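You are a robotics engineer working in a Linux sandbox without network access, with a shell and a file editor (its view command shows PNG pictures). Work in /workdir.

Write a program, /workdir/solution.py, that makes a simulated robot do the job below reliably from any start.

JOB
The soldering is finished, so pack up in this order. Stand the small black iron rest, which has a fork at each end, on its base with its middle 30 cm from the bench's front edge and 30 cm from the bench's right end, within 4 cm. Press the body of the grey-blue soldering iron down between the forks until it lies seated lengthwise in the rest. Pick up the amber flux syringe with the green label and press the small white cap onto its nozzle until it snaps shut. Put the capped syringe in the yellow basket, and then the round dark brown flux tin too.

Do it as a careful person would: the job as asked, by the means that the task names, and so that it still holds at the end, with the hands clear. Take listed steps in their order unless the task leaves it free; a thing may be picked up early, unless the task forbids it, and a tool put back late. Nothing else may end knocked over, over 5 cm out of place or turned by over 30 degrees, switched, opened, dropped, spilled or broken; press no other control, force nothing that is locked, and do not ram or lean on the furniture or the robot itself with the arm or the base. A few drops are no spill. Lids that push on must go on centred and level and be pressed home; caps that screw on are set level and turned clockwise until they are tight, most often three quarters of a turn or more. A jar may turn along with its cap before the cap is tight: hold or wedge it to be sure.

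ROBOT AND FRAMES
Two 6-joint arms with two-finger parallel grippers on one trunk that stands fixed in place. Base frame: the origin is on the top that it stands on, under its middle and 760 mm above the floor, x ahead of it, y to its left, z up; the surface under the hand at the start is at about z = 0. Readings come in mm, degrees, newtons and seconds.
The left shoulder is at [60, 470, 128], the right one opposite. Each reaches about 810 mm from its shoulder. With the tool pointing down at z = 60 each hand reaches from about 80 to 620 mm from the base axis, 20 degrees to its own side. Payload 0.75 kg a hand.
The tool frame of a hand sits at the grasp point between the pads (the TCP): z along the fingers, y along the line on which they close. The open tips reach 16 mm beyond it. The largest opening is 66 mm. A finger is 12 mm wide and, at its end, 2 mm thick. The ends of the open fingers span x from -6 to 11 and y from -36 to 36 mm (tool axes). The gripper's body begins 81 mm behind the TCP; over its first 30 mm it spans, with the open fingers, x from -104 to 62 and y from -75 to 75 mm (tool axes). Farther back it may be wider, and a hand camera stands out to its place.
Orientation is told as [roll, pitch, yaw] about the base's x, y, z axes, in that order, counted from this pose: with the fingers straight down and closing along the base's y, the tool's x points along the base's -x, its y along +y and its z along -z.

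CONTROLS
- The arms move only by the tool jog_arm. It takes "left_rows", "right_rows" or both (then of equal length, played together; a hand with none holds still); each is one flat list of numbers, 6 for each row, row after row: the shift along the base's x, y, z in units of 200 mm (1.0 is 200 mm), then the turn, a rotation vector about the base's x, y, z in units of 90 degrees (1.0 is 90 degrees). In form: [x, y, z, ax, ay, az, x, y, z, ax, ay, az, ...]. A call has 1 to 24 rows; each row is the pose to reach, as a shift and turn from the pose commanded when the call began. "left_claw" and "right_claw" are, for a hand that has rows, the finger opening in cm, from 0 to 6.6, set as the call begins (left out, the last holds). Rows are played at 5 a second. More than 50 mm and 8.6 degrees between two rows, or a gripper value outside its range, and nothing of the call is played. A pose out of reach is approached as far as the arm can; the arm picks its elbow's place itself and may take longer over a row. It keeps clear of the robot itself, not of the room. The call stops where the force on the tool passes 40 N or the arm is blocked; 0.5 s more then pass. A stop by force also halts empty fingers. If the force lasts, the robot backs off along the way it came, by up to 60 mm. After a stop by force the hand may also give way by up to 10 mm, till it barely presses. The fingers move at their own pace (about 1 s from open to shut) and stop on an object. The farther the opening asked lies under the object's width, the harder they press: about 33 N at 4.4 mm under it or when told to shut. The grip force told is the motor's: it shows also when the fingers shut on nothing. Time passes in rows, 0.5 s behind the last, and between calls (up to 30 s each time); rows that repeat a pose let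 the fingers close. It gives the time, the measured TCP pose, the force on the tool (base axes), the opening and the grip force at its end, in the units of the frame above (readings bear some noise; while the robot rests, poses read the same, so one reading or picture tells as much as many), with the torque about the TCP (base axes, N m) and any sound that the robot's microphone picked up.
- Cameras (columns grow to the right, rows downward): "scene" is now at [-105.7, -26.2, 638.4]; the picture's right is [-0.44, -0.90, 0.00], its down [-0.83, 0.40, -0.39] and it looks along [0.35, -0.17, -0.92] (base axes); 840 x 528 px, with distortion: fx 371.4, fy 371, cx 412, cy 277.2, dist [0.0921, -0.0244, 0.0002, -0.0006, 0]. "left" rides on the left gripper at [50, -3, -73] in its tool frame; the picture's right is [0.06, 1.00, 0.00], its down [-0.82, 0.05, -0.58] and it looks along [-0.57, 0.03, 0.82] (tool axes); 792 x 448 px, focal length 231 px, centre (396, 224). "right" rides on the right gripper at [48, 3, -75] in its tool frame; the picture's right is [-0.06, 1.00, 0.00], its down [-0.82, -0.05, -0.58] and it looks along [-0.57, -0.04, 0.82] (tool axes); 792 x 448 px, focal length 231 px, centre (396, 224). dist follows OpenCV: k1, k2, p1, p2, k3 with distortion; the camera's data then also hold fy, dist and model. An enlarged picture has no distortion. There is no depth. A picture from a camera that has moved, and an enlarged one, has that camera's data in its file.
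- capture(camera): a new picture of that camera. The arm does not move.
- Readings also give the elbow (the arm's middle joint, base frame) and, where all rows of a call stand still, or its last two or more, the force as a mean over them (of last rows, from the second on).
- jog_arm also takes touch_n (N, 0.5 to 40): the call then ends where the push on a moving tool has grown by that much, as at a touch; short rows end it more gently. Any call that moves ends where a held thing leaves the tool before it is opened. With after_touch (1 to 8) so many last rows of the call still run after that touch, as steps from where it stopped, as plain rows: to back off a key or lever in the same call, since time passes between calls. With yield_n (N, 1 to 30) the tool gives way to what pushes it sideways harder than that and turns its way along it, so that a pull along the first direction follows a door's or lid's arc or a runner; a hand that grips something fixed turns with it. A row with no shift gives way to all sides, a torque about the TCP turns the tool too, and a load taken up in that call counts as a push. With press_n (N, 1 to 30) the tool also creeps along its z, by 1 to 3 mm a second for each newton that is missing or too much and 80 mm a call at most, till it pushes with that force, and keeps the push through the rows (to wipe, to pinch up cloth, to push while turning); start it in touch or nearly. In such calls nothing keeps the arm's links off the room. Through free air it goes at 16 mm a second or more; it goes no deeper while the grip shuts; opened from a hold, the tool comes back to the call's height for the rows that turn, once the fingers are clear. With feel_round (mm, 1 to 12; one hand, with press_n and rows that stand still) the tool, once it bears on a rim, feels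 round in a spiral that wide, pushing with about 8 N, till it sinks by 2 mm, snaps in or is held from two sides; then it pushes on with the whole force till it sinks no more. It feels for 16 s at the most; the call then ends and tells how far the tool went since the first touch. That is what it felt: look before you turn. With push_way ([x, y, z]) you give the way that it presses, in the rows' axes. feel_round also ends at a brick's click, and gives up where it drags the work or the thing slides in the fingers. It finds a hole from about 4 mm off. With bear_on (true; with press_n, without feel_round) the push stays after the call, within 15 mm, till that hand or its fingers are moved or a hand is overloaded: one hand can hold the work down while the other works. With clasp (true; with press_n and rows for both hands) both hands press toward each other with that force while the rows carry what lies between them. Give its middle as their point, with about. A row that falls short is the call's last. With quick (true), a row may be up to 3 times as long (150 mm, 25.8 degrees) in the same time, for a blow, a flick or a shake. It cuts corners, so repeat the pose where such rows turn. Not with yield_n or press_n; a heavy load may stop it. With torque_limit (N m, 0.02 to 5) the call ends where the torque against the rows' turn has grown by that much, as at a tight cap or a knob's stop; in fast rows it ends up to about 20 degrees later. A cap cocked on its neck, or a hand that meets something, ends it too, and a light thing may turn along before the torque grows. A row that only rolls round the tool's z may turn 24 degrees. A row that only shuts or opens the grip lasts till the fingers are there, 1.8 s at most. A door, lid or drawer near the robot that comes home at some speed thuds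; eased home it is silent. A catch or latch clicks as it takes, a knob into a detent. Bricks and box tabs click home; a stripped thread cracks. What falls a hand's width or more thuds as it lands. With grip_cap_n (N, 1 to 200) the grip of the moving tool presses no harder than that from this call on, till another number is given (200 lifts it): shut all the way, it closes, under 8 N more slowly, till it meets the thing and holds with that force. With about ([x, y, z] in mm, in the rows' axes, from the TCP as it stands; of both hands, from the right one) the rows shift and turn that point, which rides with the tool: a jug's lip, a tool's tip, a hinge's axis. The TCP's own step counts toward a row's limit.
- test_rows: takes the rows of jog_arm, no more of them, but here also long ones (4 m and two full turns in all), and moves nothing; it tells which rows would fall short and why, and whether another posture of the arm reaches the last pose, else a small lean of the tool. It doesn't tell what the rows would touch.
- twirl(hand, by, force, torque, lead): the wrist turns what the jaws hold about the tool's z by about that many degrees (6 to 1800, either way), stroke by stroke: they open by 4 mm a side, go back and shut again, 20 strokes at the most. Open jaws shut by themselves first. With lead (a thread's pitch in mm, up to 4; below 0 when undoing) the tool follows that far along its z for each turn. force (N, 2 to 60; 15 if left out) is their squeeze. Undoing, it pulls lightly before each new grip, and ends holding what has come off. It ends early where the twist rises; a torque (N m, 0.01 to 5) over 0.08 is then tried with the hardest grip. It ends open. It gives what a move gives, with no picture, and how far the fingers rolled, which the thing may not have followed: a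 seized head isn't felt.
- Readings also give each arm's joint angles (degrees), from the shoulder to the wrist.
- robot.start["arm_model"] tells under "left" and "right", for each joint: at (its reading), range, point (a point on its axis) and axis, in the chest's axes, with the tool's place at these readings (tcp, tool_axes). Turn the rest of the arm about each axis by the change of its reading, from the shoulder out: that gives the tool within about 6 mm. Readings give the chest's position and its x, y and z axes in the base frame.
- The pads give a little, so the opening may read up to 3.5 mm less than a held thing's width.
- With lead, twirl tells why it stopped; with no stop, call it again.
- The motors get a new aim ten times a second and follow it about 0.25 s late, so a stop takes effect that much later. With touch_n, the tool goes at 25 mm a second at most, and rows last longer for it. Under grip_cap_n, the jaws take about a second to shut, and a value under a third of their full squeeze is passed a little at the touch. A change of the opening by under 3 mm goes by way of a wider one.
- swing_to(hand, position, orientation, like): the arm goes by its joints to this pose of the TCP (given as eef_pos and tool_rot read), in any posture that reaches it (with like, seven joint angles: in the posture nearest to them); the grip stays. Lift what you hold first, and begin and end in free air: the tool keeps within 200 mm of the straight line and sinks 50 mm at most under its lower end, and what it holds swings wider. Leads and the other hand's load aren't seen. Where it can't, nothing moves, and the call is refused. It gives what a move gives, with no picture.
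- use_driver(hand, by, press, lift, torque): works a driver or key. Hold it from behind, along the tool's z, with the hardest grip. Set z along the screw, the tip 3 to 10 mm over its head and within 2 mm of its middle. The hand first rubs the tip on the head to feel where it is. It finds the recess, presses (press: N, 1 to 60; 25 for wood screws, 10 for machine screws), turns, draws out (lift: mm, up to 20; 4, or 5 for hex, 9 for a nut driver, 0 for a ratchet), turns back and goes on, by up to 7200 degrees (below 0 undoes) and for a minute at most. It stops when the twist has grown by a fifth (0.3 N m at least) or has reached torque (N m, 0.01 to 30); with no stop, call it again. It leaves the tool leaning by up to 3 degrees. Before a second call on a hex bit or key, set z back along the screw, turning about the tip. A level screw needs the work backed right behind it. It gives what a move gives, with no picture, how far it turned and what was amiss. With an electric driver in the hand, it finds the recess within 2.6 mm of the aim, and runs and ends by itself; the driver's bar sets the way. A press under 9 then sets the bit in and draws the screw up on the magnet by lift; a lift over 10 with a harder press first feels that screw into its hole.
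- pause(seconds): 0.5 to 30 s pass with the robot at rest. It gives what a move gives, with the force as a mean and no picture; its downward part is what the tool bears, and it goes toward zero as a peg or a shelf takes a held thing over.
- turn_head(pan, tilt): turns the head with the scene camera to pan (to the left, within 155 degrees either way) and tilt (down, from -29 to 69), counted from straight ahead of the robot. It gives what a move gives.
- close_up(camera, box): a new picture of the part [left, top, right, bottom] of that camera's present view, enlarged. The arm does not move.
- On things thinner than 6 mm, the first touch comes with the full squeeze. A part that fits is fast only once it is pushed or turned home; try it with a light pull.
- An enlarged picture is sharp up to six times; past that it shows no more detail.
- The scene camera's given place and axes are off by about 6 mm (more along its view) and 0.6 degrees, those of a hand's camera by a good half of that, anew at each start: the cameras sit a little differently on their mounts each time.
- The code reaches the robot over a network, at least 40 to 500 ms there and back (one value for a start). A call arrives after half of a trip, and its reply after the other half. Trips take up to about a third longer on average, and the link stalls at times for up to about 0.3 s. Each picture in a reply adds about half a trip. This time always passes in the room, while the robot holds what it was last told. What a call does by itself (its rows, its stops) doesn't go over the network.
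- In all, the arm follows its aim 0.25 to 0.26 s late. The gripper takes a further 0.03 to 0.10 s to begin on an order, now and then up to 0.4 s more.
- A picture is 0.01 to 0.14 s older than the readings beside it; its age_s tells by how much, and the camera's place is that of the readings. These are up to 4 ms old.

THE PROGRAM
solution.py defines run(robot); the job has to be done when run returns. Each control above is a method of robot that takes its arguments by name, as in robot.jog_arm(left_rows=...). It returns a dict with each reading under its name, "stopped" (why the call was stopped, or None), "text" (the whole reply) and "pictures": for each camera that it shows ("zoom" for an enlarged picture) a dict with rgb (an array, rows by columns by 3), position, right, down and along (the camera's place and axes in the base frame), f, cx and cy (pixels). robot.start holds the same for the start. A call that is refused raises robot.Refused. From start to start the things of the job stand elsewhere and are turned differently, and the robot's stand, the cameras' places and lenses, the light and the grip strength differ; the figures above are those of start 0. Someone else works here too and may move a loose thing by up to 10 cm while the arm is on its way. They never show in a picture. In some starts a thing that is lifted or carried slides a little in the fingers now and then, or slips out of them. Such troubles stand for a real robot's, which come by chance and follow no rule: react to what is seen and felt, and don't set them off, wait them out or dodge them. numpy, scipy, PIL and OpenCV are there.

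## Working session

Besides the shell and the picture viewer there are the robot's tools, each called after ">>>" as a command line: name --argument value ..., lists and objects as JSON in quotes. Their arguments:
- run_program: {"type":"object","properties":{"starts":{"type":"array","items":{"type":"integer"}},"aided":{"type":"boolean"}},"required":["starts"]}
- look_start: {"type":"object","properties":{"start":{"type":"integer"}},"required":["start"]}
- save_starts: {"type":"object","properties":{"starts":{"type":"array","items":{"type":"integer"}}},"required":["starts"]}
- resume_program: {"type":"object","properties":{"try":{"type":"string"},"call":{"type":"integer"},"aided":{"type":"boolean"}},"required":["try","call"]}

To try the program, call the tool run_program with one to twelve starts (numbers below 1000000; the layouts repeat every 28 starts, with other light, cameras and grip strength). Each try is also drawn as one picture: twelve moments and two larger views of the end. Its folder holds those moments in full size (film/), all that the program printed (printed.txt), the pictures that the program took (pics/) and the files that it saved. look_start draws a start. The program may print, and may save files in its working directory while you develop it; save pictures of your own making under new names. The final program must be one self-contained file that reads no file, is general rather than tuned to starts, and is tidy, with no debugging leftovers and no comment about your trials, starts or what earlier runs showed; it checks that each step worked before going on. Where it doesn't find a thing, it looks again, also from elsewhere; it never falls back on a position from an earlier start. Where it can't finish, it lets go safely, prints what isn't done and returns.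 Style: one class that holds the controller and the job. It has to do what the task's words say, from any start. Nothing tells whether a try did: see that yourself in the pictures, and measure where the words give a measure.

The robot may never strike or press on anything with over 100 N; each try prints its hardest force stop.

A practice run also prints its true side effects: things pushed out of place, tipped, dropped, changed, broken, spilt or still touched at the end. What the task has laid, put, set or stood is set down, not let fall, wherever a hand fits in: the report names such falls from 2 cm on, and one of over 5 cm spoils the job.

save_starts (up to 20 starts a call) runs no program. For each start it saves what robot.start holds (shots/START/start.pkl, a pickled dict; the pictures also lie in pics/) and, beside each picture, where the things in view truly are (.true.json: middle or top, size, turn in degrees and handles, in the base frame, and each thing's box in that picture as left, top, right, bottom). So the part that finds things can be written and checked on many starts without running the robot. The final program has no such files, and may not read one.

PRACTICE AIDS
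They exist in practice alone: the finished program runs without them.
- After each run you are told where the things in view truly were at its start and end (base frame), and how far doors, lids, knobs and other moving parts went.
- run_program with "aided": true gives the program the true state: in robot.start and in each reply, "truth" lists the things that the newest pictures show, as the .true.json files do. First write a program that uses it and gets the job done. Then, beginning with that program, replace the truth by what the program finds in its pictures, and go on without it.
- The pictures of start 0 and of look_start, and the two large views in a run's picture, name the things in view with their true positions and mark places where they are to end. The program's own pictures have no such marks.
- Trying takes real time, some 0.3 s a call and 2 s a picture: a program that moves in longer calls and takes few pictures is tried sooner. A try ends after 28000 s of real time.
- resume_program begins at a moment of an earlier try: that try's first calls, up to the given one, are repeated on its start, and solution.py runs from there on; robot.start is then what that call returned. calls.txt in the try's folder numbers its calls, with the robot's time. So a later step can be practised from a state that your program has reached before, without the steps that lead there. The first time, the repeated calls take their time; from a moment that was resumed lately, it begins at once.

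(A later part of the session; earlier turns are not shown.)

>>> run_program --starts '[224,225,226,227,228,229,230,231,232,233,234,235]'

```text
start 224: the program ran to its end; ended at 535 s after 224 calls; force stops 0; side effects: none; picture: runs/049_start224/film.png
truly, at the start (base frame, mm): soldering iron rest middle [365.0, -118.0, 14.0], turned 167.0 degrees; cordless soldering iron middle [32.0, -224.0, 9.0], turned 97.0 degrees; iron rest top [359.0, -117.0, 18.0], turned 167.0 degrees; flux syringe middle [121.0, -166.0, 9.0], turned -81.0 degrees; yellow basket middle [275.0, 120.0, 47.0], turned -90.0 degrees; burnt flux tin middle [115.0, 11.0, 5.0], turned -12.0 degrees; power bank button middle [364.0, -395.0, 19.0], slid to -0.0 (shut 0.0, open 2.0); yellow tester screwdriver middle [408.0, 471.0, 9.0], turned 40.0 degrees; green precision screwdriver middle [475.0, 421.0, 10.0], turned -6.0 degrees; charger power button middle [427.0, -282.0, 25.0], slid to -0.0 (shut 0.0, open 2.0); yellow precision screwdriver middle [471.0, 465.0, 10.0], turned -156.0 degrees; wireless power bank middle [445.0, -370.0, 9.0], turned -90.0 degrees; black SIM tray middle [461.0, 480.0, 3.0], turned 118.0 degrees; thin grey flex strip middle [470.0, 400.0, 3.0], turned -16.0 degrees; blue rear housing middle [426.0, 590.0, 10.0], turned 48.0 degrees; charging board middle [280.0, -370.0, 3.0], turned -90.0 degrees
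truly, at the end (base frame, mm): soldering iron rest middle [235.0, -222.0, 14.0], turned 137.0 degrees; repair bench top [294.0, 117.0, 0.0], turned -90.0 degrees; cordless soldering iron middle [230.0, -217.0, 27.0], turned 136.0 degrees; iron rest top [231.0, -218.0, 18.0], turned 137.0 degrees; flux syringe middle [270.0, 146.0, 36.0], turned -166.0 degrees; yellow basket middle [274.0, 120.0, 47.0], turned -90.0 degrees; burnt flux tin middle [285.0, 185.0, 30.0], turned 177.0 degrees; soldering iron power button middle [279.0, -264.0, 36.0], slid to -0.0 (shut 0.0, open 2.0); red opened phone middle [260.0, 300.0, 4.0], turned 0.0 degrees; charging board middle [280.0, -370.0, 3.0], turned -90.0 degrees; long tweezers middle [294.0, 196.0, 98.0], turned -92.0 degrees; power bank button middle [364.0, -395.0, 19.0], slid to -0.0 (shut 0.0, open 2.0); syringe cap middle [232.0, 133.0, 65.0], turned -73.0 degrees; yellow tester screwdriver middle [408.0, 471.0, 9.0], turned 40.0 degrees; dark rubber block middle [276.0, 115.0, 101.0], turned -87.0 degrees; blue pry tool middle [256.0, 143.0, 10.0], turned -90.0 degrees
truly, parts that move: power bank button slides from 0 (shut) to 2 (open) mm: -0 at the start, -0 to -0 on the way, -0 at the end; charger power button slides from 0 (shut) to 2 (open) mm: -0 at the start, -0 to -0 on the way, -0 at the end; soldering iron power button slides from 0 (shut) to 2 (open) mm: -0 at the start, -0 to -0 on the way, -0 at the end; hot plate dial turns from -50 (shut) to 50 (open) degrees: -50 at the start, -50 to -50 on the way, -50 at the end; hot plate power button slides from 0 (shut) to 2 (open) mm: -0 at the start, -0 to -0 on the way, -0 at the end; charger lid turns from 0 (shut) to 105 (open) degrees: -0 at the start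, -0 to -0 on the way, -0 at the end

start 225: the program ran to its end; ended at 586 s after 234 calls; force stops 0; side effects: none; picture: runs/049_start225/film.png
truly, at the start (base frame, mm): soldering iron rest middle [346.0, -103.0, 14.0], turned -140.0 degrees; cordless soldering iron middle [81.0, -290.0, 9.0], turned -41.0 degrees; iron rest top [341.0, -107.0, 18.0], turned -140.0 degrees; flux syringe middle [121.0, -166.0, 9.0], turned -81.0 degrees; yellow basket middle [275.0, 120.0, 47.0], turned -90.0 degrees; burnt flux tin middle [188.0, -50.0, 5.0], turned 168.0 degrees; power bank button middle [364.0, -395.0, 19.0], slid to -0.0 (shut 0.0, open 2.0); yellow tester screwdriver middle [408.0, 471.0, 9.0], turned 40.0 degrees; green precision screwdriver middle [475.0, 421.0, 10.0], turned -6.0 degrees; yellow precision screwdriver middle [471.0, 465.0, 10.0], turned -156.0 degrees; charging board middle [280.0, -370.0, 3.0], turned -90.0 degrees; black SIM tray middle [461.0, 480.0, 3.0], turned 118.0 degrees; charger power button middle [427.0, -282.0, 25.0], slid to -0.0 (shut 0.0, open 2.0); thin grey flex strip middle [470.0, 400.0, 3.0], turned -16.0 degrees; blue rear housing middle [426.0, 590.0, 10.0], turned 48.0 degrees; silver SIM tray middle [512.0, 437.0, 3.0], turned -134.0 degrees
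truly, at the end (base frame, mm): soldering iron rest middle [238.0, -223.0, 14.0], turned -140.0 degrees; repair bench top [294.0, 117.0, 0.0], turned -90.0 degrees; cordless soldering iron middle [229.0, -233.0, 27.0], turned -139.0 degrees; iron rest top [233.0, -227.0, 18.0], turned -140.0 degrees; flux syringe middle [270.0, 147.0, 37.0], turned -169.0 degrees; yellow basket middle [275.0, 120.0, 47.0], turned -90.0 degrees; burnt flux tin middle [279.0, 189.0, 29.0], turned -8.0 degrees; charging board middle [280.0, -370.0, 3.0], turned -90.0 degrees; red opened phone middle [260.0, 300.0, 4.0], turned 0.0 degrees; long tweezers middle [294.0, 196.0, 98.0], turned -92.0 degrees; soldering iron power button middle [280.0, -189.0, 36.0], slid to -0.0 (shut 0.0, open 2.0); syringe cap middle [232.0, 139.0, 67.0], turned 132.0 degrees; yellow tester screwdriver middle [408.0, 471.0, 9.0], turned 40.0 degrees; dark rubber block middle [276.0, 116.0, 101.0], turned -87.0 degrees; blue pry tool middle [254.0, 144.0, 9.0], turned -89.0 degrees; charger power button middle [427.0, -282.0, 25.0], slid to -0.0 (shut 0.0, open 2.0)
truly, parts that move: power bank button slides from 0 (shut) to 2 (open) mm: -0 at the start, -0 to -0 on the way, -0 at the end; charger power button slides from 0 (shut) to 2 (open) mm: -0 at the start, -0 to -0 on the way, -0 at the end; soldering iron power button slides from 0 (shut) to 2 (open) mm: -0 at the start, -0 to -0 on the way, -0 at the end; hot plate dial turns from -50 (shut) to 50 (open) degrees: -50 at the start, -50 to -50 on the way, -50 at the end; charger lid turns from 0 (shut) to 105 (open) degrees: -0 at the start, -0 to -0 on the way, -0 at the end; hot plate power button slides from 0 (shut) to 2 (open) mm: -0 at the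 start, -0 to -0 on the way, -0 at the end; left phone screw turns from 0 (shut) to 1080 (open) degrees: 1080 at the start, 1080 to 1080 on the way, 1080 at the end

start 226: the program ran to its end; ended at 626 s after 255 calls; force stops 0; side effects: none; picture: runs/049_start226/film.png
truly, at the start (base frame, mm): soldering iron rest middle [300.0, -201.0, 14.0], turned 133.0 degrees; cordless soldering iron middle [62.0, -323.0, 9.0], turned 166.0 degrees; iron rest top [296.0, -197.0, 18.0], turned 133.0 degrees; flux syringe middle [121.0, -216.0, 9.0], turned -81.0 degrees; yellow basket middle [275.0, 70.0, 47.0], turned -90.0 degrees; burnt flux tin middle [4.0, -117.0, 5.0], turned 170.0 degrees; yellow tester screwdriver middle [408.0, 421.0, 9.0], turned 40.0 degrees; blue rear housing middle [426.0, 540.0, 10.0], turned 48.0 degrees; power bank button middle [364.0, -445.0, 19.0], slid to -0.0 (shut 0.0, open 2.0); charging board middle [280.0, -420.0, 3.0], turned -90.0 degrees; black SIM tray middle [461.0, 430.0, 3.0], turned 118.0 degrees; yellow precision screwdriver middle [471.0, 415.0, 10.0], turned -156.0 degrees; green precision screwdriver middle [475.0, 371.0, 10.0], turned -6.0 degrees; black and silver mid-frame middle [500.0, 519.0, 5.0], turned -26.0 degrees; charger power button middle [427.0, -332.0, 25.0], slid to -0.0 (shut 0.0, open 2.0); blue repair mat middle [499.0, 423.0, 5.0], turned -90.0 degrees
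truly, at the end (base frame, mm): soldering iron rest middle [239.0, -271.0, 14.0], turned 133.0 degrees; repair bench top [294.0, 67.0, 0.0], turned -90.0 degrees; cordless soldering iron middle [229.0, -261.0, 27.0], turned 133.0 degrees; iron rest top [235.0, -267.0, 18.0], turned 133.0 degrees; flux syringe middle [270.0, 92.0, 37.0], turned -168.0 degrees; yellow basket middle [275.0, 70.0, 47.0], turned -90.0 degrees; burnt flux tin middle [281.0, 137.0, 29.0], turned 177.0 degrees; soldering iron power button middle [275.0, -310.0, 36.0], slid to -0.0 (shut 0.0, open 2.0); charging board middle [280.0, -420.0, 3.0], turned -90.0 degrees; red opened phone middle [260.0, 250.0, 4.0], turned 0.0 degrees; power bank button middle [364.0, -445.0, 19.0], slid to -0.0 (shut 0.0, open 2.0); yellow tester screwdriver middle [408.0, 421.0, 9.0], turned 40.0 degrees; long tweezers middle [294.0, 146.0, 98.0], turned -92.0 degrees; charger power button middle [427.0, -332.0, 25.0], slid to -0.0 (shut 0.0, open 2.0); green precision screwdriver middle [475.0, 371.0, 10.0], turned -6.0 degrees; wireless power bank middle [445.0, -420.0, 9.0], turned -90.0 degrees
truly, parts that move: power bank button slides from 0 (shut) to 2 (open) mm: -0 at the start, -0 to -0 on the way, -0 at the end; charger power button slides from 0 (shut) to 2 (open) mm: -0 at the start, -0 to -0 on the way, -0 at the end; soldering iron power button slides from 0 (shut) to 2 (open) mm: -0 at the start, -0 to -0 on the way, -0 at the end; hot plate dial turns from -50 (shut) to 50 (open) degrees: -50 at the start, -50 to -50 on the way, -50 at the end; charger lid turns from 0 (shut) to 105 (open) degrees: -0 at the start, -0 to -0 on the way, -0 at the end; hot plate power button slides from 0 (shut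) to 2 (open) mm: -0 at the start, -0 to -0 on the way, -0 at the end

start 227: the program ran to its end; ended at 753 s after 384 calls; force stops 0; side effects: none; picture: runs/049_start227/film.png
truly, at the start (base frame, mm): soldering iron rest middle [317.0, -145.0, 14.0], turned -31.0 degrees; repair bench top [294.0, 117.0, 0.0], turned -90.0 degrees; cordless soldering iron middle [26.0, -193.0, 9.0], turned 94.0 degrees; iron rest top [322.0, -148.0, 18.0], turned -31.0 degrees; flux syringe middle [121.0, -166.0, 9.0], turned -81.0 degrees; yellow basket middle [275.0, 120.0, 47.0], turned -90.0 degrees; burnt flux tin middle [113.0, -42.0, 5.0], turned -107.0 degrees; power bank button middle [364.0, -395.0, 19.0], slid to -0.0 (shut 0.0, open 2.0); charging board middle [280.0, -370.0, 3.0], turned -90.0 degrees; yellow tester screwdriver middle [408.0, 471.0, 9.0], turned 40.0 degrees; wireless power bank middle [445.0, -370.0, 9.0], turned -90.0 degrees; charger power button middle [427.0, -282.0, 25.0], slid to -0.0 (shut 0.0, open 2.0); green precision screwdriver middle [475.0, 421.0, 10.0], turned -6.0 degrees; black SIM tray middle [461.0, 480.0, 3.0], turned 118.0 degrees; blue rear housing middle [426.0, 590.0, 10.0], turned 48.0 degrees; long tweezers middle [294.0, 196.0, 98.0], turned -92.0 degrees
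truly, at the end (base frame, mm): soldering iron rest middle [238.0, -221.0, 14.0], turned -32.0 degrees; repair bench top [294.0, 117.0, 0.0], turned -90.0 degrees; cordless soldering iron middle [249.0, -226.0, 28.0], turned -31.0 degrees; iron rest top [243.0, -224.0, 18.0], turned -32.0 degrees; flux syringe middle [270.0, 156.0, 37.0], turned 169.0 degrees; yellow basket middle [275.0, 120.0, 47.0], turned -90.0 degrees; burnt flux tin middle [278.0, 189.0, 30.0], turned 179.0 degrees; charging board middle [280.0, -370.0, 3.0], turned -90.0 degrees; red opened phone middle [260.0, 300.0, 4.0], turned 0.0 degrees; long tweezers middle [294.0, 196.0, 98.0], turned -92.0 degrees; syringe cap middle [232.0, 164.0, 67.0], turned 78.0 degrees; soldering iron power button middle [195.0, -184.0, 28.0], slid to -0.0 (shut 0.0, open 2.0); yellow tester screwdriver middle [408.0, 471.0, 9.0], turned 40.0 degrees; dark rubber block middle [276.0, 115.0, 101.0], turned -87.0 degrees; charger power button middle [427.0, -282.0, 25.0], slid to -0.0 (shut 0.0, open 2.0); blue pry tool middle [254.0, 143.0, 9.0], turned -88.0 degrees
truly, parts that move: power bank button slides from 0 (shut) to 2 (open) mm: -0 at the start, -0 to -0 on the way, -0 at the end; charger power button slides from 0 (shut) to 2 (open) mm: -0 at the start, -0 to -0 on the way, -0 at the end; charger lid turns from 0 (shut) to 105 (open) degrees: -0 at the start, -0 to -0 on the way, -0 at the end; left phone screw turns from 0 (shut) to 1080 (open) degrees: 1080 at the start, 1080 to 1080 on the way, 1080 at the end; soldering iron power button slides from 0 (shut) to 2 (open) mm: -0 at the start, -0 to -0 on the way, -0 at the end; hot plate dial turns from -50 (shut) to 50 (open) degrees: -50 at the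 start, -50 to -50 on the way, -50 at the end; hot plate power button slides from 0 (shut) to 2 (open) mm: -0 at the start, -0 to -0 on the way, -0 at the end
Looking again, because the right arm was stopped in row 21 (right hand): the held thing left the tool; the commanded pose is now the measured one
Looking again, because the iron has not gone between the forks
Looking again, because the right arm was stopped in row 6 (right hand): the held thing left the tool; the commanded pose is now the measured one
Looking again, because the tin is not where it was

start 228: the program ran to its end; ended at 618 s after 254 calls; force stops 0; side effects: none; picture: runs/049_start228/film.png
truly, at the start (base frame, mm): soldering iron rest middle [315.0, -252.0, 14.0], turned -57.0 degrees; repair bench top [294.0, 117.0, 0.0], turned -90.0 degrees; cordless soldering iron middle [62.0, -297.0, 9.0], turned -87.0 degrees; iron rest top [318.0, -257.0, 18.0], turned -57.0 degrees; flux syringe middle [121.0, -166.0, 9.0], turned -81.0 degrees; yellow basket middle [275.0, 120.0, 47.0], turned -90.0 degrees; burnt flux tin middle [34.0, 91.0, 5.0], turned 162.0 degrees; power bank button middle [364.0, -395.0, 19.0], slid to -0.0 (shut 0.0, open 2.0); wireless power bank middle [445.0, -370.0, 9.0], turned -90.0 degrees; yellow tester screwdriver middle [408.0, 471.0, 9.0], turned 40.0 degrees; charging board middle [280.0, -370.0, 3.0], turned -90.0 degrees; charger power button middle [427.0, -282.0, 25.0], slid to -0.0 (shut 0.0, open 2.0); battery charger plug middle [640.0, -330.0, 110.0], turned -90.0 degrees; green precision screwdriver middle [475.0, 421.0, 10.0], turned -6.0 degrees; black SIM tray middle [461.0, 480.0, 3.0], turned 118.0 degrees; blue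 rear housing middle [426.0, 590.0, 10.0], turned 48.0 degrees
truly, at the end (base frame, mm): soldering iron rest middle [235.0, -222.0, 14.0], turned -57.0 degrees; repair bench top [294.0, 117.0, 0.0], turned -90.0 degrees; cordless soldering iron middle [242.0, -233.0, 27.0], turned -56.0 degrees; iron rest top [238.0, -227.0, 18.0], turned -57.0 degrees; flux syringe middle [257.0, 151.0, 44.0], turned -153.0 degrees; yellow basket middle [275.0, 120.0, 47.0], turned -90.0 degrees; burnt flux tin middle [282.0, 193.0, 29.0], turned 177.0 degrees; charging board middle [280.0, -370.0, 3.0], turned -90.0 degrees; red opened phone middle [260.0, 300.0, 4.0], turned 0.0 degrees; long tweezers middle [294.0, 196.0, 98.0], turned -92.0 degrees; syringe cap middle [228.0, 147.0, 84.0], turned -57.0 degrees; soldering iron power button middle [205.0, -177.0, 36.0], slid to -0.0 (shut 0.0, open 2.0); yellow tester screwdriver middle [408.0, 471.0, 9.0], turned 40.0 degrees; dark rubber block middle [276.0, 116.0, 101.0], turned -87.0 degrees; blue pry tool middle [255.0, 144.0, 9.0], turned -90.0 degrees; charger power button middle [427.0, -282.0, 25.0], slid to -0.0 (shut 0.0, open 2.0)
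truly, parts that move: power bank button slides from 0 (shut) to 2 (open) mm: -0 at the start, -0 to -0 on the way, -0 at the end; charger power button slides from 0 (shut) to 2 (open) mm: -0 at the start, -0 to -0 on the way, -0 at the end; charger lid turns from 0 (shut) to 105 (open) degrees: -0 at the start, -0 to -0 on the way, -0 at the end; hot plate power button slides from 0 (shut) to 2 (open) mm: -0 at the start, -0 to -0 on the way, -0 at the end; soldering iron power button slides from 0 (shut) to 2 (open) mm: -0 at the start, -0 to -0 on the way, -0 at the end; hot plate dial turns from -50 (shut) to 50 (open) degrees: -50 at the start, -50 to -50 on the way, -50 at the end

start 229: the program ran to its end; ended at 656 s after 287 calls; force stops 0; side effects: none; picture: runs/049_start229/film.png
truly, at the start (base frame, mm): soldering iron rest middle [230.0, -236.0, 14.0], turned 88.0 degrees; cordless soldering iron middle [-85.0, -354.0, 9.0], turned 14.0 degrees; iron rest top [230.0, -230.0, 18.0], turned 88.0 degrees; flux syringe middle [21.0, -266.0, 9.0], turned -81.0 degrees; yellow basket middle [175.0, 20.0, 47.0], turned -90.0 degrees; burnt flux tin middle [-93.0, -105.0, 5.0], turned 144.0 degrees; battery charger plug middle [540.0, -430.0, 110.0], turned -90.0 degrees; charger power button middle [327.0, -382.0, 25.0], slid to -0.0 (shut 0.0, open 2.0); charger lid middle [386.0, -349.0, 33.0], turned to -0.0 degrees (shut 0.0, open 105.0); black and silver mid-frame middle [400.0, 469.0, 5.0], turned -26.0 degrees; wireless power bank middle [345.0, -470.0, 9.0], turned -90.0 degrees; power bank button middle [264.0, -495.0, 19.0], slid to -0.0 (shut 0.0, open 2.0); blue rear housing middle [326.0, 490.0, 10.0],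 turned 48.0 degrees; short blue charging board middle [424.0, 526.0, 4.0], turned 121.0 degrees; green antenna board middle [435.0, 513.0, 3.0], turned 6.0 degrees; volume key middle [417.0, 408.0, 3.0], turned 86.0 degrees
truly, at the end (base frame, mm): soldering iron rest middle [139.0, -321.0, 14.0], turned -47.0 degrees; repair bench top [194.0, 17.0, 0.0], turned -90.0 degrees; cordless soldering iron middle [147.0, -331.0, 27.0], turned -47.0 degrees; iron rest top [143.0, -326.0, 18.0], turned -47.0 degrees; flux syringe middle [170.0, 49.0, 37.0], turned 174.0 degrees; yellow basket middle [174.0, 20.0, 47.0], turned -90.0 degrees; burnt flux tin middle [183.0, 86.0, 30.0], turned -171.0 degrees; yellow tester screwdriver middle [308.0, 371.0, 9.0], turned 40.0 degrees; charger power button middle [327.0, -382.0, 25.0], slid to -0.0 (shut 0.0, open 2.0); soldering iron power button middle [101.0, -282.0, 36.0], slid to -0.0 (shut 0.0, open 2.0); power bank button middle [264.0, -495.0, 19.0], slid to -0.0 (shut 0.0, open 2.0); green precision screwdriver middle [375.0, 321.0, 10.0], turned -6.0 degrees; charger lid middle [386.0, -349.0, 33.0], turned to -0.0 degrees (shut 0.0, open 105.0); charging board middle [180.0, -470.0, 3.0], turned -90.0 degrees; battery charger middle [375.0, -350.0, 14.0], turned -90.0 degrees; black SIM tray middle [361.0, 380.0, 3.0], turned 118.0 degrees
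truly, parts that move: charger power button slides from 0 (shut) to 2 (open) mm: -0 at the start, -0 to -0 on the way, -0 at the end; charger lid turns from 0 (shut) to 105 (open) degrees: -0 at the start, -0 to -0 on the way, -0 at the end; power bank button slides from 0 (shut) to 2 (open) mm: -0 at the start, -0 to -0 on the way, -0 at the end; hot plate dial turns from -50 (shut) to 50 (open) degrees: -50 at the start, -50 to -50 on the way, -50 at the end; soldering iron power button slides from 0 (shut) to 2 (open) mm: -0 at the start, -0 to -0 on the way, -0 at the end; hot plate power button slides from 0 (shut) to 2 (open) mm: -0 at the start, -0 to -0 on the way, -0 at the end

start 230: the program ran to its end; ended at 536 s after 255 calls; force stops 0; side effects: none; picture: runs/049_start230/film.png
truly, at the start (base frame, mm): soldering iron rest middle [365.0, -101.0, 14.0], turned -138.0 degrees; cordless soldering iron middle [110.0, -303.0, 9.0], turned -90.0 degrees; iron rest top [361.0, -105.0, 18.0], turned -138.0 degrees; flux syringe middle [121.0, -166.0, 9.0], turned -81.0 degrees; yellow basket middle [274.0, 120.0, 47.0], turned -90.0 degrees; burnt flux tin middle [146.0, -30.0, 5.0], turned -56.0 degrees; yellow tester screwdriver middle [408.0, 471.0, 9.0], turned 40.0 degrees; green precision screwdriver middle [475.0, 421.0, 10.0], turned -6.0 degrees; yellow precision screwdriver middle [471.0, 465.0, 10.0], turned -156.0 degrees; black SIM tray middle [461.0, 480.0, 3.0], turned 118.0 degrees; charger power button middle [427.0, -282.0, 25.0], slid to -0.0 (shut 0.0, open 2.0); power bank button middle [364.0, -395.0, 19.0], slid to -0.0 (shut 0.0, open 2.0); thin grey flex strip middle [470.0, 400.0, 3.0], turned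 -16.0 degrees; charging board middle [280.0, -370.0, 3.0], turned -90.0 degrees; blue rear housing middle [426.0, 590.0, 10.0], turned 48.0 degrees; silver SIM tray middle [512.0, 438.0, 3.0], turned -134.0 degrees
truly, at the end (base frame, mm): soldering iron rest middle [236.0, -221.0, 14.0], turned -138.0 degrees; repair bench top [294.0, 118.0, 0.0], turned -90.0 degrees; cordless soldering iron middle [226.0, -231.0, 27.0], turned -139.0 degrees; iron rest top [231.0, -225.0, 18.0], turned -138.0 degrees; flux syringe middle [269.0, 139.0, 35.0], turned -154.0 degrees; yellow basket middle [275.0, 120.0, 47.0], turned -90.0 degrees; burnt flux tin middle [278.0, 186.0, 14.0], turned -141.0 degrees; charging board middle [280.0, -370.0, 3.0], turned -90.0 degrees; red opened phone middle [260.0, 300.0, 4.0], turned 0.0 degrees; long tweezers middle [294.0, 196.0, 98.0], turned -92.0 degrees; power bank button middle [364.0, -395.0, 19.0], slid to -0.0 (shut 0.0, open 2.0); soldering iron power button middle [276.0, -187.0, 36.0], slid to -0.0 (shut 0.0, open 2.0); yellow tester screwdriver middle [408.0, 471.0, 9.0], turned 40.0 degrees; dark rubber block middle [276.0, 115.0, 101.0], turned -87.0 degrees; charger power button middle [427.0, -282.0, 25.0], slid to -0.0 (shut 0.0, open 2.0); blue pry tool middle [250.0, 144.0, 9.0], turned -84.0 degrees
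truly, parts that move: charger power button slides from 0 (shut) to 2 (open) mm: -0 at the start, -0 to -0 on the way, -0 at the end; power bank button slides from 0 (shut) to 2 (open) mm: -0 at the start, -0 to -0 on the way, -0 at the end; soldering iron power button slides from 0 (shut) to 2 (open) mm: -0 at the start, -0 to -0 on the way, -0 at the end; hot plate dial turns from -50 (shut) to 50 (open) degrees: -50 at the start, -50 to -50 on the way, -50 at the end; charger lid turns from 0 (shut) to 105 (open) degrees: -0 at the start, -0 to -0 on the way, -0 at the end; hot plate power button slides from 0 (shut) to 2 (open) mm: -0 at the start, -0 to -0 on the way, -0 at the end; left phone screw turns from 0 (shut) to 1080 (open) degrees: 1080 at the start, 1080 to 1080 on the way, 1080 at the end
Looking again, because the iron is not where it was

start 231: the program ran to its end; ended at 608 s after 237 calls; force stops 0; side effects: none; picture: runs/049_start231/film.png
truly, at the start (base frame, mm): soldering iron rest middle [346.0, -171.0, 14.0], turned 83.0 degrees; cordless soldering iron middle [-9.0, -247.0, 9.0], turned -106.0 degrees; iron rest top [347.0, -165.0, 18.0], turned 83.0 degrees; flux syringe middle [121.0, -166.0, 9.0], turned -81.0 degrees; yellow basket middle [275.0, 120.0, 47.0], turned -90.0 degrees; burnt flux tin middle [52.0, -96.0, 5.0], turned 156.0 degrees; yellow tester screwdriver middle [408.0, 471.0, 9.0], turned 40.0 degrees; power bank button middle [364.0, -395.0, 19.0], slid to -0.0 (shut 0.0, open 2.0); green precision screwdriver middle [475.0, 421.0, 10.0], turned -6.0 degrees; yellow precision screwdriver middle [471.0, 465.0, 10.0], turned -156.0 degrees; charging board middle [280.0, -370.0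, 3.0], turned -90.0 degrees; black SIM tray middle [461.0, 480.0, 3.0], turned 118.0 degrees; thin grey flex strip middle [470.0, 400.0, 3.0], turned -16.0 degrees; blue rear housing middle [426.0, 590.0, 10.0], turned 48.0 degrees; charger power button middle [427.0, -282.0, 25.0], slid to -0.0 (shut 0.0, open 2.0); silver SIM tray middle [512.0, 437.0, 3.0], turned -134.0 degrees
truly, at the end (base frame, mm): soldering iron rest middle [237.0, -222.0, 14.0], turned 82.0 degrees; repair bench top [294.0, 117.0, 0.0], turned -90.0 degrees; cordless soldering iron middle [239.0, -210.0, 27.0], turned 83.0 degrees; iron rest top [238.0, -216.0, 18.0], turned 82.0 degrees; flux syringe middle [270.0, 154.0, 37.0], turned -167.0 degrees; yellow basket middle [275.0, 120.0, 47.0], turned -90.0 degrees; burnt flux tin middle [283.0, 186.0, 30.0], turned 179.0 degrees; soldering iron power button middle [231.0, -277.0, 36.0], slid to -0.0 (shut 0.0, open 2.0); charging board middle [280.0, -370.0, 3.0], turned -90.0 degrees; red opened phone middle [260.0, 300.0, 4.0], turned 0.0 degrees; long tweezers middle [294.0, 196.0, 98.0], turned -92.0 degrees; syringe cap middle [232.0, 145.0, 67.0], turned 135.0 degrees; yellow tester screwdriver middle [408.0, 471.0, 9.0], turned 40.0 degrees; dark rubber block middle [276.0, 115.0, 101.0], turned -87.0 degrees; blue pry tool middle [254.0, 144.0, 9.0], turned -89.0 degrees; charger power button middle [427.0, -282.0, 25.0], slid to -0.0 (shut 0.0, open 2.0)
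truly, parts that move: power bank button slides from 0 (shut) to 2 (open) mm: -0 at the start, -0 to -0 on the way, -0 at the end; charger power button slides from 0 (shut) to 2 (open) mm: -0 at the start, -0 to -0 on the way, -0 at the end; soldering iron power button slides from 0 (shut) to 2 (open) mm: -0 at the start, -0 to -0 on the way, -0 at the end; charger lid turns from 0 (shut) to 105 (open) degrees: -0 at the start, -0 to -0 on the way, -0 at the end; hot plate dial turns from -50 (shut) to 50 (open) degrees: -50 at the start, -50 to -50 on the way, -50 at the end

start 232: the program ran to its end; ended at 525 s after 250 calls; force stops 0; side effects: none; picture: runs/049_start232/film.png
truly, at the start (base frame, mm): soldering iron rest middle [296.0, -154.0, 14.0], turned 5.0 degrees; cordless soldering iron middle [81.0, -313.0, 9.0], turned -18.0 degrees; iron rest top [302.0, -153.0, 18.0], turned 5.0 degrees; flux syringe middle [121.0, -216.0, 9.0], turned -81.0 degrees; yellow basket middle [275.0, 70.0, 47.0], turned -90.0 degrees; burnt flux tin middle [130.0, -64.0, 5.0], turned 16.0 degrees; power bank button middle [364.0, -445.0, 19.0], slid to -0.0 (shut 0.0, open 2.0); yellow tester screwdriver middle [408.0, 421.0, 9.0], turned 40.0 degrees; blue rear housing middle [426.0, 540.0, 10.0], turned 48.0 degrees; charging board middle [280.0, -420.0, 3.0], turned -90.0 degrees; yellow precision screwdriver middle [471.0, 415.0, 10.0], turned -156.0 degrees; black SIM tray middle [461.0, 430.0, 3.0], turned 118.0 degrees; green precision screwdriver middle [475.0, 371.0, 10.0], turned -6.0 degrees; black and silver mid-frame middle [500.0, 519.0, 5.0], turned -26.0 degrees; blue repair mat middle [499.0, 423.0, 5.0], turned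 -90.0 degrees; charger power button middle [427.0, -332.0, 25.0], slid to -0.0 (shut 0.0, open 2.0)
truly, at the end (base frame, mm): soldering iron rest middle [237.0, -271.0, 14.0], turned 19.0 degrees; repair bench top [294.0, 67.0, 0.0], turned -90.0 degrees; cordless soldering iron middle [245.0, -269.0, 27.0], turned 20.0 degrees; iron rest top [242.0, -269.0, 18.0], turned 19.0 degrees; flux syringe middle [271.0, 98.0, 20.0], turned 169.0 degrees; yellow basket middle [275.0, 70.0, 47.0], turned -90.0 degrees; burnt flux tin middle [281.0, 144.0, 29.0], turned -173.0 degrees; soldering iron power button middle [182.0, -292.0, 36.0], slid to -0.0 (shut 0.0, open 2.0); charging board middle [280.0, -420.0, 3.0], turned -90.0 degrees; red opened phone middle [260.0, 250.0, 4.0], turned 0.0 degrees; power bank button middle [364.0, -445.0, 19.0], slid to -0.0 (shut 0.0, open 2.0); yellow tester screwdriver middle [408.0, 421.0, 9.0], turned 40.0 degrees; long tweezers middle [294.0, 146.0, 98.0], turned -92.0 degrees; charger power button middle [427.0, -332.0, 25.0], slid to -0.0 (shut 0.0, open 2.0); wireless power bank middle [445.0, -420.0, 9.0], turned -90.0 degrees; green precision screwdriver middle [475.0, 371.0, 10.0], turned -6.0 degrees
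truly, parts that move: power bank button slides from 0 (shut) to 2 (open) mm: -0 at the start, -0 to -0 on the way, -0 at the end; charger power button slides from 0 (shut) to 2 (open) mm: -0 at the start, -0 to -0 on the way, -0 at the end; soldering iron power button slides from 0 (shut) to 2 (open) mm: -0 at the start, -0 to -0 on the way, -0 at the end; hot plate dial turns from -50 (shut) to 50 (open) degrees: -50 at the start, -50 to -50 on the way, -50 at the end; hot plate power button slides from 0 (shut) to 2 (open) mm: -0 at the start, -0 to -0 on the way, -0 at the end; charger lid turns from 0 (shut) to 105 (open) degrees: -0 at the start, -0 to -0 on the way, -0 at the end

start 233: the program ran to its end; ended at 602 s after 243 calls; force stops 0; side effects: none; picture: runs/049_start233/film.png
truly, at the start (base frame, mm): soldering iron rest middle [291.0, -154.0, 14.0], turned -70.0 degrees; cordless soldering iron middle [50.0, -263.0, 9.0], turned 108.0 degrees; iron rest top [293.0, -160.0, 18.0], turned -70.0 degrees; flux syringe middle [121.0, -166.0, 9.0], turned -81.0 degrees; yellow basket middle [275.0, 120.0, 47.0], turned -90.0 degrees; burnt flux tin middle [93.0, 63.0, 5.0], turned 83.0 degrees; power bank button middle [364.0, -395.0, 19.0], slid to -0.0 (shut 0.0, open 2.0); yellow tester screwdriver middle [408.0, 471.0, 9.0], turned 40.0 degrees; green precision screwdriver middle [475.0, 421.0, 10.0], turned -6.0 degrees; yellow precision screwdriver middle [471.0, 465.0, 10.0], turned -156.0 degrees; black SIM tray middle [461.0, 480.0, 3.0], turned 118.0 degrees; wireless power bank middle [445.0, -370.0, 9.0], turned -90.0 degrees; charger power button middle [427.0, -282.0, 25.0], slid to -0.0 (shut 0.0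, open 2.0); thin grey flex strip middle [470.0, 400.0, 3.0], turned -16.0 degrees; blue rear housing middle [426.0, 590.0, 10.0], turned 48.0 degrees; silver SIM tray middle [512.0, 437.0, 3.0], turned -134.0 degrees
truly, at the end (base frame, mm): soldering iron rest middle [257.0, -221.0, 14.0], turned -70.0 degrees; repair bench top [294.0, 117.0, 0.0], turned -90.0 degrees; cordless soldering iron middle [262.0, -234.0, 27.0], turned -71.0 degrees; iron rest top [259.0, -227.0, 18.0], turned -70.0 degrees; flux syringe middle [270.0, 141.0, 36.0], turned -166.0 degrees; yellow basket middle [275.0, 120.0, 47.0], turned -90.0 degrees; burnt flux tin middle [280.0, 191.0, 30.0], turned -1.0 degrees; charging board middle [280.0, -370.0, 3.0], turned -90.0 degrees; red opened phone middle [260.0, 300.0, 4.0], turned 0.0 degrees; long tweezers middle [294.0, 196.0, 98.0], turned -92.0 degrees; soldering iron power button middle [239.0, -170.0, 36.0], slid to -0.0 (shut 0.0, open 2.0); yellow tester screwdriver middle [408.0, 471.0, 9.0], turned 40.0 degrees; syringe cap middle [232.0, 130.0, 66.0], turned 106.0 degrees; dark rubber block middle [276.0, 116.0, 101.0], turned -87.0 degrees; charger power button middle [427.0, -282.0, 25.0], slid to -0.0 (shut 0.0, open 2.0); blue pry tool middle [255.0, 144.0, 9.0], turned -90.0 degrees
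truly, parts that move: power bank button slides from 0 (shut) to 2 (open) mm: -0 at the start, -0 to -0 on the way, -0 at the end; charger power button slides from 0 (shut) to 2 (open) mm: -0 at the start, -0 to -0 on the way, -0 at the end; left phone screw turns from 0 (shut) to 1080 (open) degrees: 1080 at the start, 1080 to 1080 on the way, 1080 at the end; soldering iron power button slides from 0 (shut) to 2 (open) mm: -0 at the start, -0 to -0 on the way, -0 at the end; hot plate dial turns from -50 (shut) to 50 (open) degrees: -50 at the start, -50 to -50 on the way, -50 at the end; right phone screw turns from 0 (shut) to 1080 (open) degrees: 1080 at the start, 1080 to 1080 on the way, 1080 at the end; charger lid turns from 0 (shut) to 105 (open) degrees: -0 at the start, -0 to -0 on the way, -0 at the end; hot plate power button slides from 0 (shut) to 2 (open) mm: -0 at the start, -0 to -0 on the way, -0 at the end
Looking again, because the rest is not where it was

start 234: the program ran to its end; ended at 529 s after 234 calls; force stops 0; side effects: none; picture: runs/049_start234/film.png
truly, at the start (base frame, mm): soldering iron rest middle [350.0, -171.0, 14.0], turned 70.0 degrees; cordless soldering iron middle [-7.0, -208.0, 9.0], turned 103.0 degrees; iron rest top [352.0, -165.0, 18.0], turned 70.0 degrees; flux syringe middle [121.0, -166.0, 9.0], turned -81.0 degrees; yellow basket middle [275.0, 120.0, 47.0], turned -90.0 degrees; burnt flux tin middle [125.0, 84.0, 5.0], turned 52.0 degrees; yellow tester screwdriver middle [408.0, 471.0, 9.0], turned 40.0 degrees; green precision screwdriver middle [475.0, 421.0, 10.0], turned -6.0 degrees; power bank button middle [364.0, -395.0, 19.0], slid to -0.0 (shut 0.0, open 2.0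); yellow precision screwdriver middle [471.0, 465.0, 10.0], turned -156.0 degrees; charging board middle [280.0, -370.0, 3.0], turned -90.0 degrees; black SIM tray middle [461.0, 480.0, 3.0], turned 118.0 degrees; thin grey flex strip middle [470.0, 400.0, 3.0], turned -16.0 degrees; blue rear housing middle [426.0, 590.0, 10.0], turned 48.0 degrees; silver SIM tray middle [512.0, 437.0, 3.0], turned -134.0 degrees; blue repair mat middle [499.0, 473.0, 5.0], turned -90.0 degrees
truly, at the end (base frame, mm): soldering iron rest middle [237.0, -221.0, 14.0], turned 70.0 degrees; repair bench top [294.0, 117.0, 0.0], turned -90.0 degrees; cordless soldering iron middle [241.0, -212.0, 27.0], turned 70.0 degrees; iron rest top [240.0, -216.0, 18.0], turned 70.0 degrees; flux syringe middle [270.0, 143.0, 36.0], turned -165.0 degrees; yellow basket middle [275.0, 120.0, 47.0], turned -90.0 degrees; burnt flux tin middle [285.0, 189.0, 30.0], turned -10.0 degrees; soldering iron power button middle [218.0, -275.0, 36.0], slid to -0.0 (shut 0.0, open 2.0); charging board middle [280.0, -370.0, 3.0], turned -90.0 degrees; red opened phone middle [260.0, 300.0, 4.0], turned 0.0 degrees; long tweezers middle [294.0, 196.0, 98.0], turned -92.0 degrees; yellow tester screwdriver middle [408.0, 471.0, 9.0], turned 40.0 degrees; syringe cap middle [232.0, 130.0, 65.0], turned 108.0 degrees; dark rubber block middle [276.0, 115.0, 101.0], turned -87.0 degrees; blue pry tool middle [258.0, 144.0, 10.0], turned -90.0 degrees; charger power button middle [427.0, -282.0, 25.0], slid to -0.0 (shut 0.0, open 2.0)
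truly, parts that move: power bank button slides from 0 (shut) to 2 (open) mm: -0 at the start, -0 to -0 on the way, -0 at the end; soldering iron power button slides from 0 (shut) to 2 (open) mm: -0 at the start, -0 to -0 on the way, -0 at the end; charger power button slides from 0 (shut) to 2 (open) mm: -0 at the start, -0 to -0 on the way, -0 at the end; charger lid turns from 0 (shut) to 105 (open) degrees: -0 at the start, -0 to -0 on the way, -0 at the end; hot plate dial turns from -50 (shut) to 50 (open) degrees: -50 at the start, -50 to -50 on the way, -50 at the end; hot plate power button slides from 0 (shut) to 2 (open) mm: -0 at the start, -0 to -0 on the way, -0 at the end; left phone screw turns from 0 (shut) to 1080 (open) degrees: 1080 at the start, 1080 to 1080 on the way, 1080 at the end

start 235: the program ran to its end; ended at 608 s after 270 calls; force stops 0; side effects: none; picture: runs/049_start235/film.png
truly, at the start (base frame, mm): soldering iron rest middle [207.0, -134.0, 14.0], turned -77.0 degrees; cordless soldering iron middle [-69.0, -308.0, 9.0], turned -62.0 degrees; iron rest top [208.0, -140.0, 18.0], turned -77.0 degrees; flux syringe middle [21.0, -166.0, 9.0], turned -81.0 degrees; yellow basket middle [175.0, 120.0, 47.0], turned -90.0 degrees; charger power button middle [327.0, -282.0, 25.0], slid to -0.0 (shut 0.0, open 2.0); yellow precision screwdriver middle [371.0, 465.0, 10.0], turned -156.0 degrees; power bank button middle [264.0, -395.0, 19.0], slid to -0.0 (shut 0.0, open 2.0); green precision screwdriver middle [375.0, 421.0, 10.0], turned -6.0 degrees; silver SIM tray middle [412.0, 437.0, 3.0], turned -134.0 degrees; black SIM tray middle [361.0, 480.0, 3.0], turned 118.0 degrees; blue repair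 mat middle [399.0, 473.0, 5.0], turned -90.0 degrees; wireless power bank middle [345.0, -370.0, 9.0], turned -90.0 degrees; volume key middle [417.0, 508.0, 3.0], turned 86.0 degrees; charger lid middle [386.0, -249.0, 33.0], turned to -0.0 degrees (shut 0.0, open 105.0); shield plate middle [426.0, 422.0, 3.0], turned 107.0 degrees
truly, at the end (base frame, mm): soldering iron rest middle [139.0, -223.0, 14.0], turned -77.0 degrees; repair bench top [194.0, 117.0, 0.0], turned -90.0 degrees; cordless soldering iron middle [143.0, -235.0, 27.0], turned -76.0 degrees; iron rest top [140.0, -229.0, 18.0], turned -77.0 degrees; flux syringe middle [170.0, 145.0, 16.0], turned -140.0 degrees; yellow basket middle [175.0, 120.0, 47.0], turned -90.0 degrees; burnt flux tin middle [178.0, 194.0, 30.0], turned 1.0 degrees; power bank button middle [264.0, -395.0, 19.0], slid to -0.0 (shut 0.0, open 2.0); long tweezers middle [194.0, 196.0, 98.0], turned -92.0 degrees; charging board middle [180.0, -370.0, 3.0], turned -90.0 degrees; red opened phone middle [160.0, 300.0, 4.0], turned 0.0 degrees; charger power button middle [327.0, -282.0, 25.0], slid to -0.0 (shut 0.0, open 2.0); yellow tester screwdriver middle [308.0, 471.0, 9.0], turned 40.0 degrees; wireless power bank middle [345.0, -370.0, 9.0], turned -90.0 degrees; green precision screwdriver middle [375.0, 421.0, 10.0], turned -6.0 degrees; dark grey phone middle [370.0, 334.0, 9.0], turned 13.0 degrees
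truly, parts that move: charger power button slides from 0 (shut) to 2 (open) mm: -0 at the start, -0 to -0 on the way, -0 at the end; power bank button slides from 0 (shut) to 2 (open) mm: -0 at the start, -0 to -0 on the way, -0 at the end; charger lid turns from 0 (shut) to 105 (open) degrees: -0 at the start, -0 to -0 on the way, -0 at the end; hot plate dial turns from -50 (shut) to 50 (open) degrees: -50 at the start, -50 to -50 on the way, -50 at the end; soldering iron power button slides from 0 (shut) to 2 (open) mm: -0 at the start, -0 to -0 on the way, -0 at the end; hot plate power button slides from 0 (shut) to 2 (open) mm: -0 at the start, -0 to -0 on the way, -0 at the end; right phone screw turns from 0 (shut) to 1080 (open) degrees: 1080 at the start, 1080 to 1080 on the way, 1080 at the end; left phone screw turns from 0 (shut) to 1080 (open) degrees: 1080 at the start, 1080 to 1080 on the way, 1080 at the end
```

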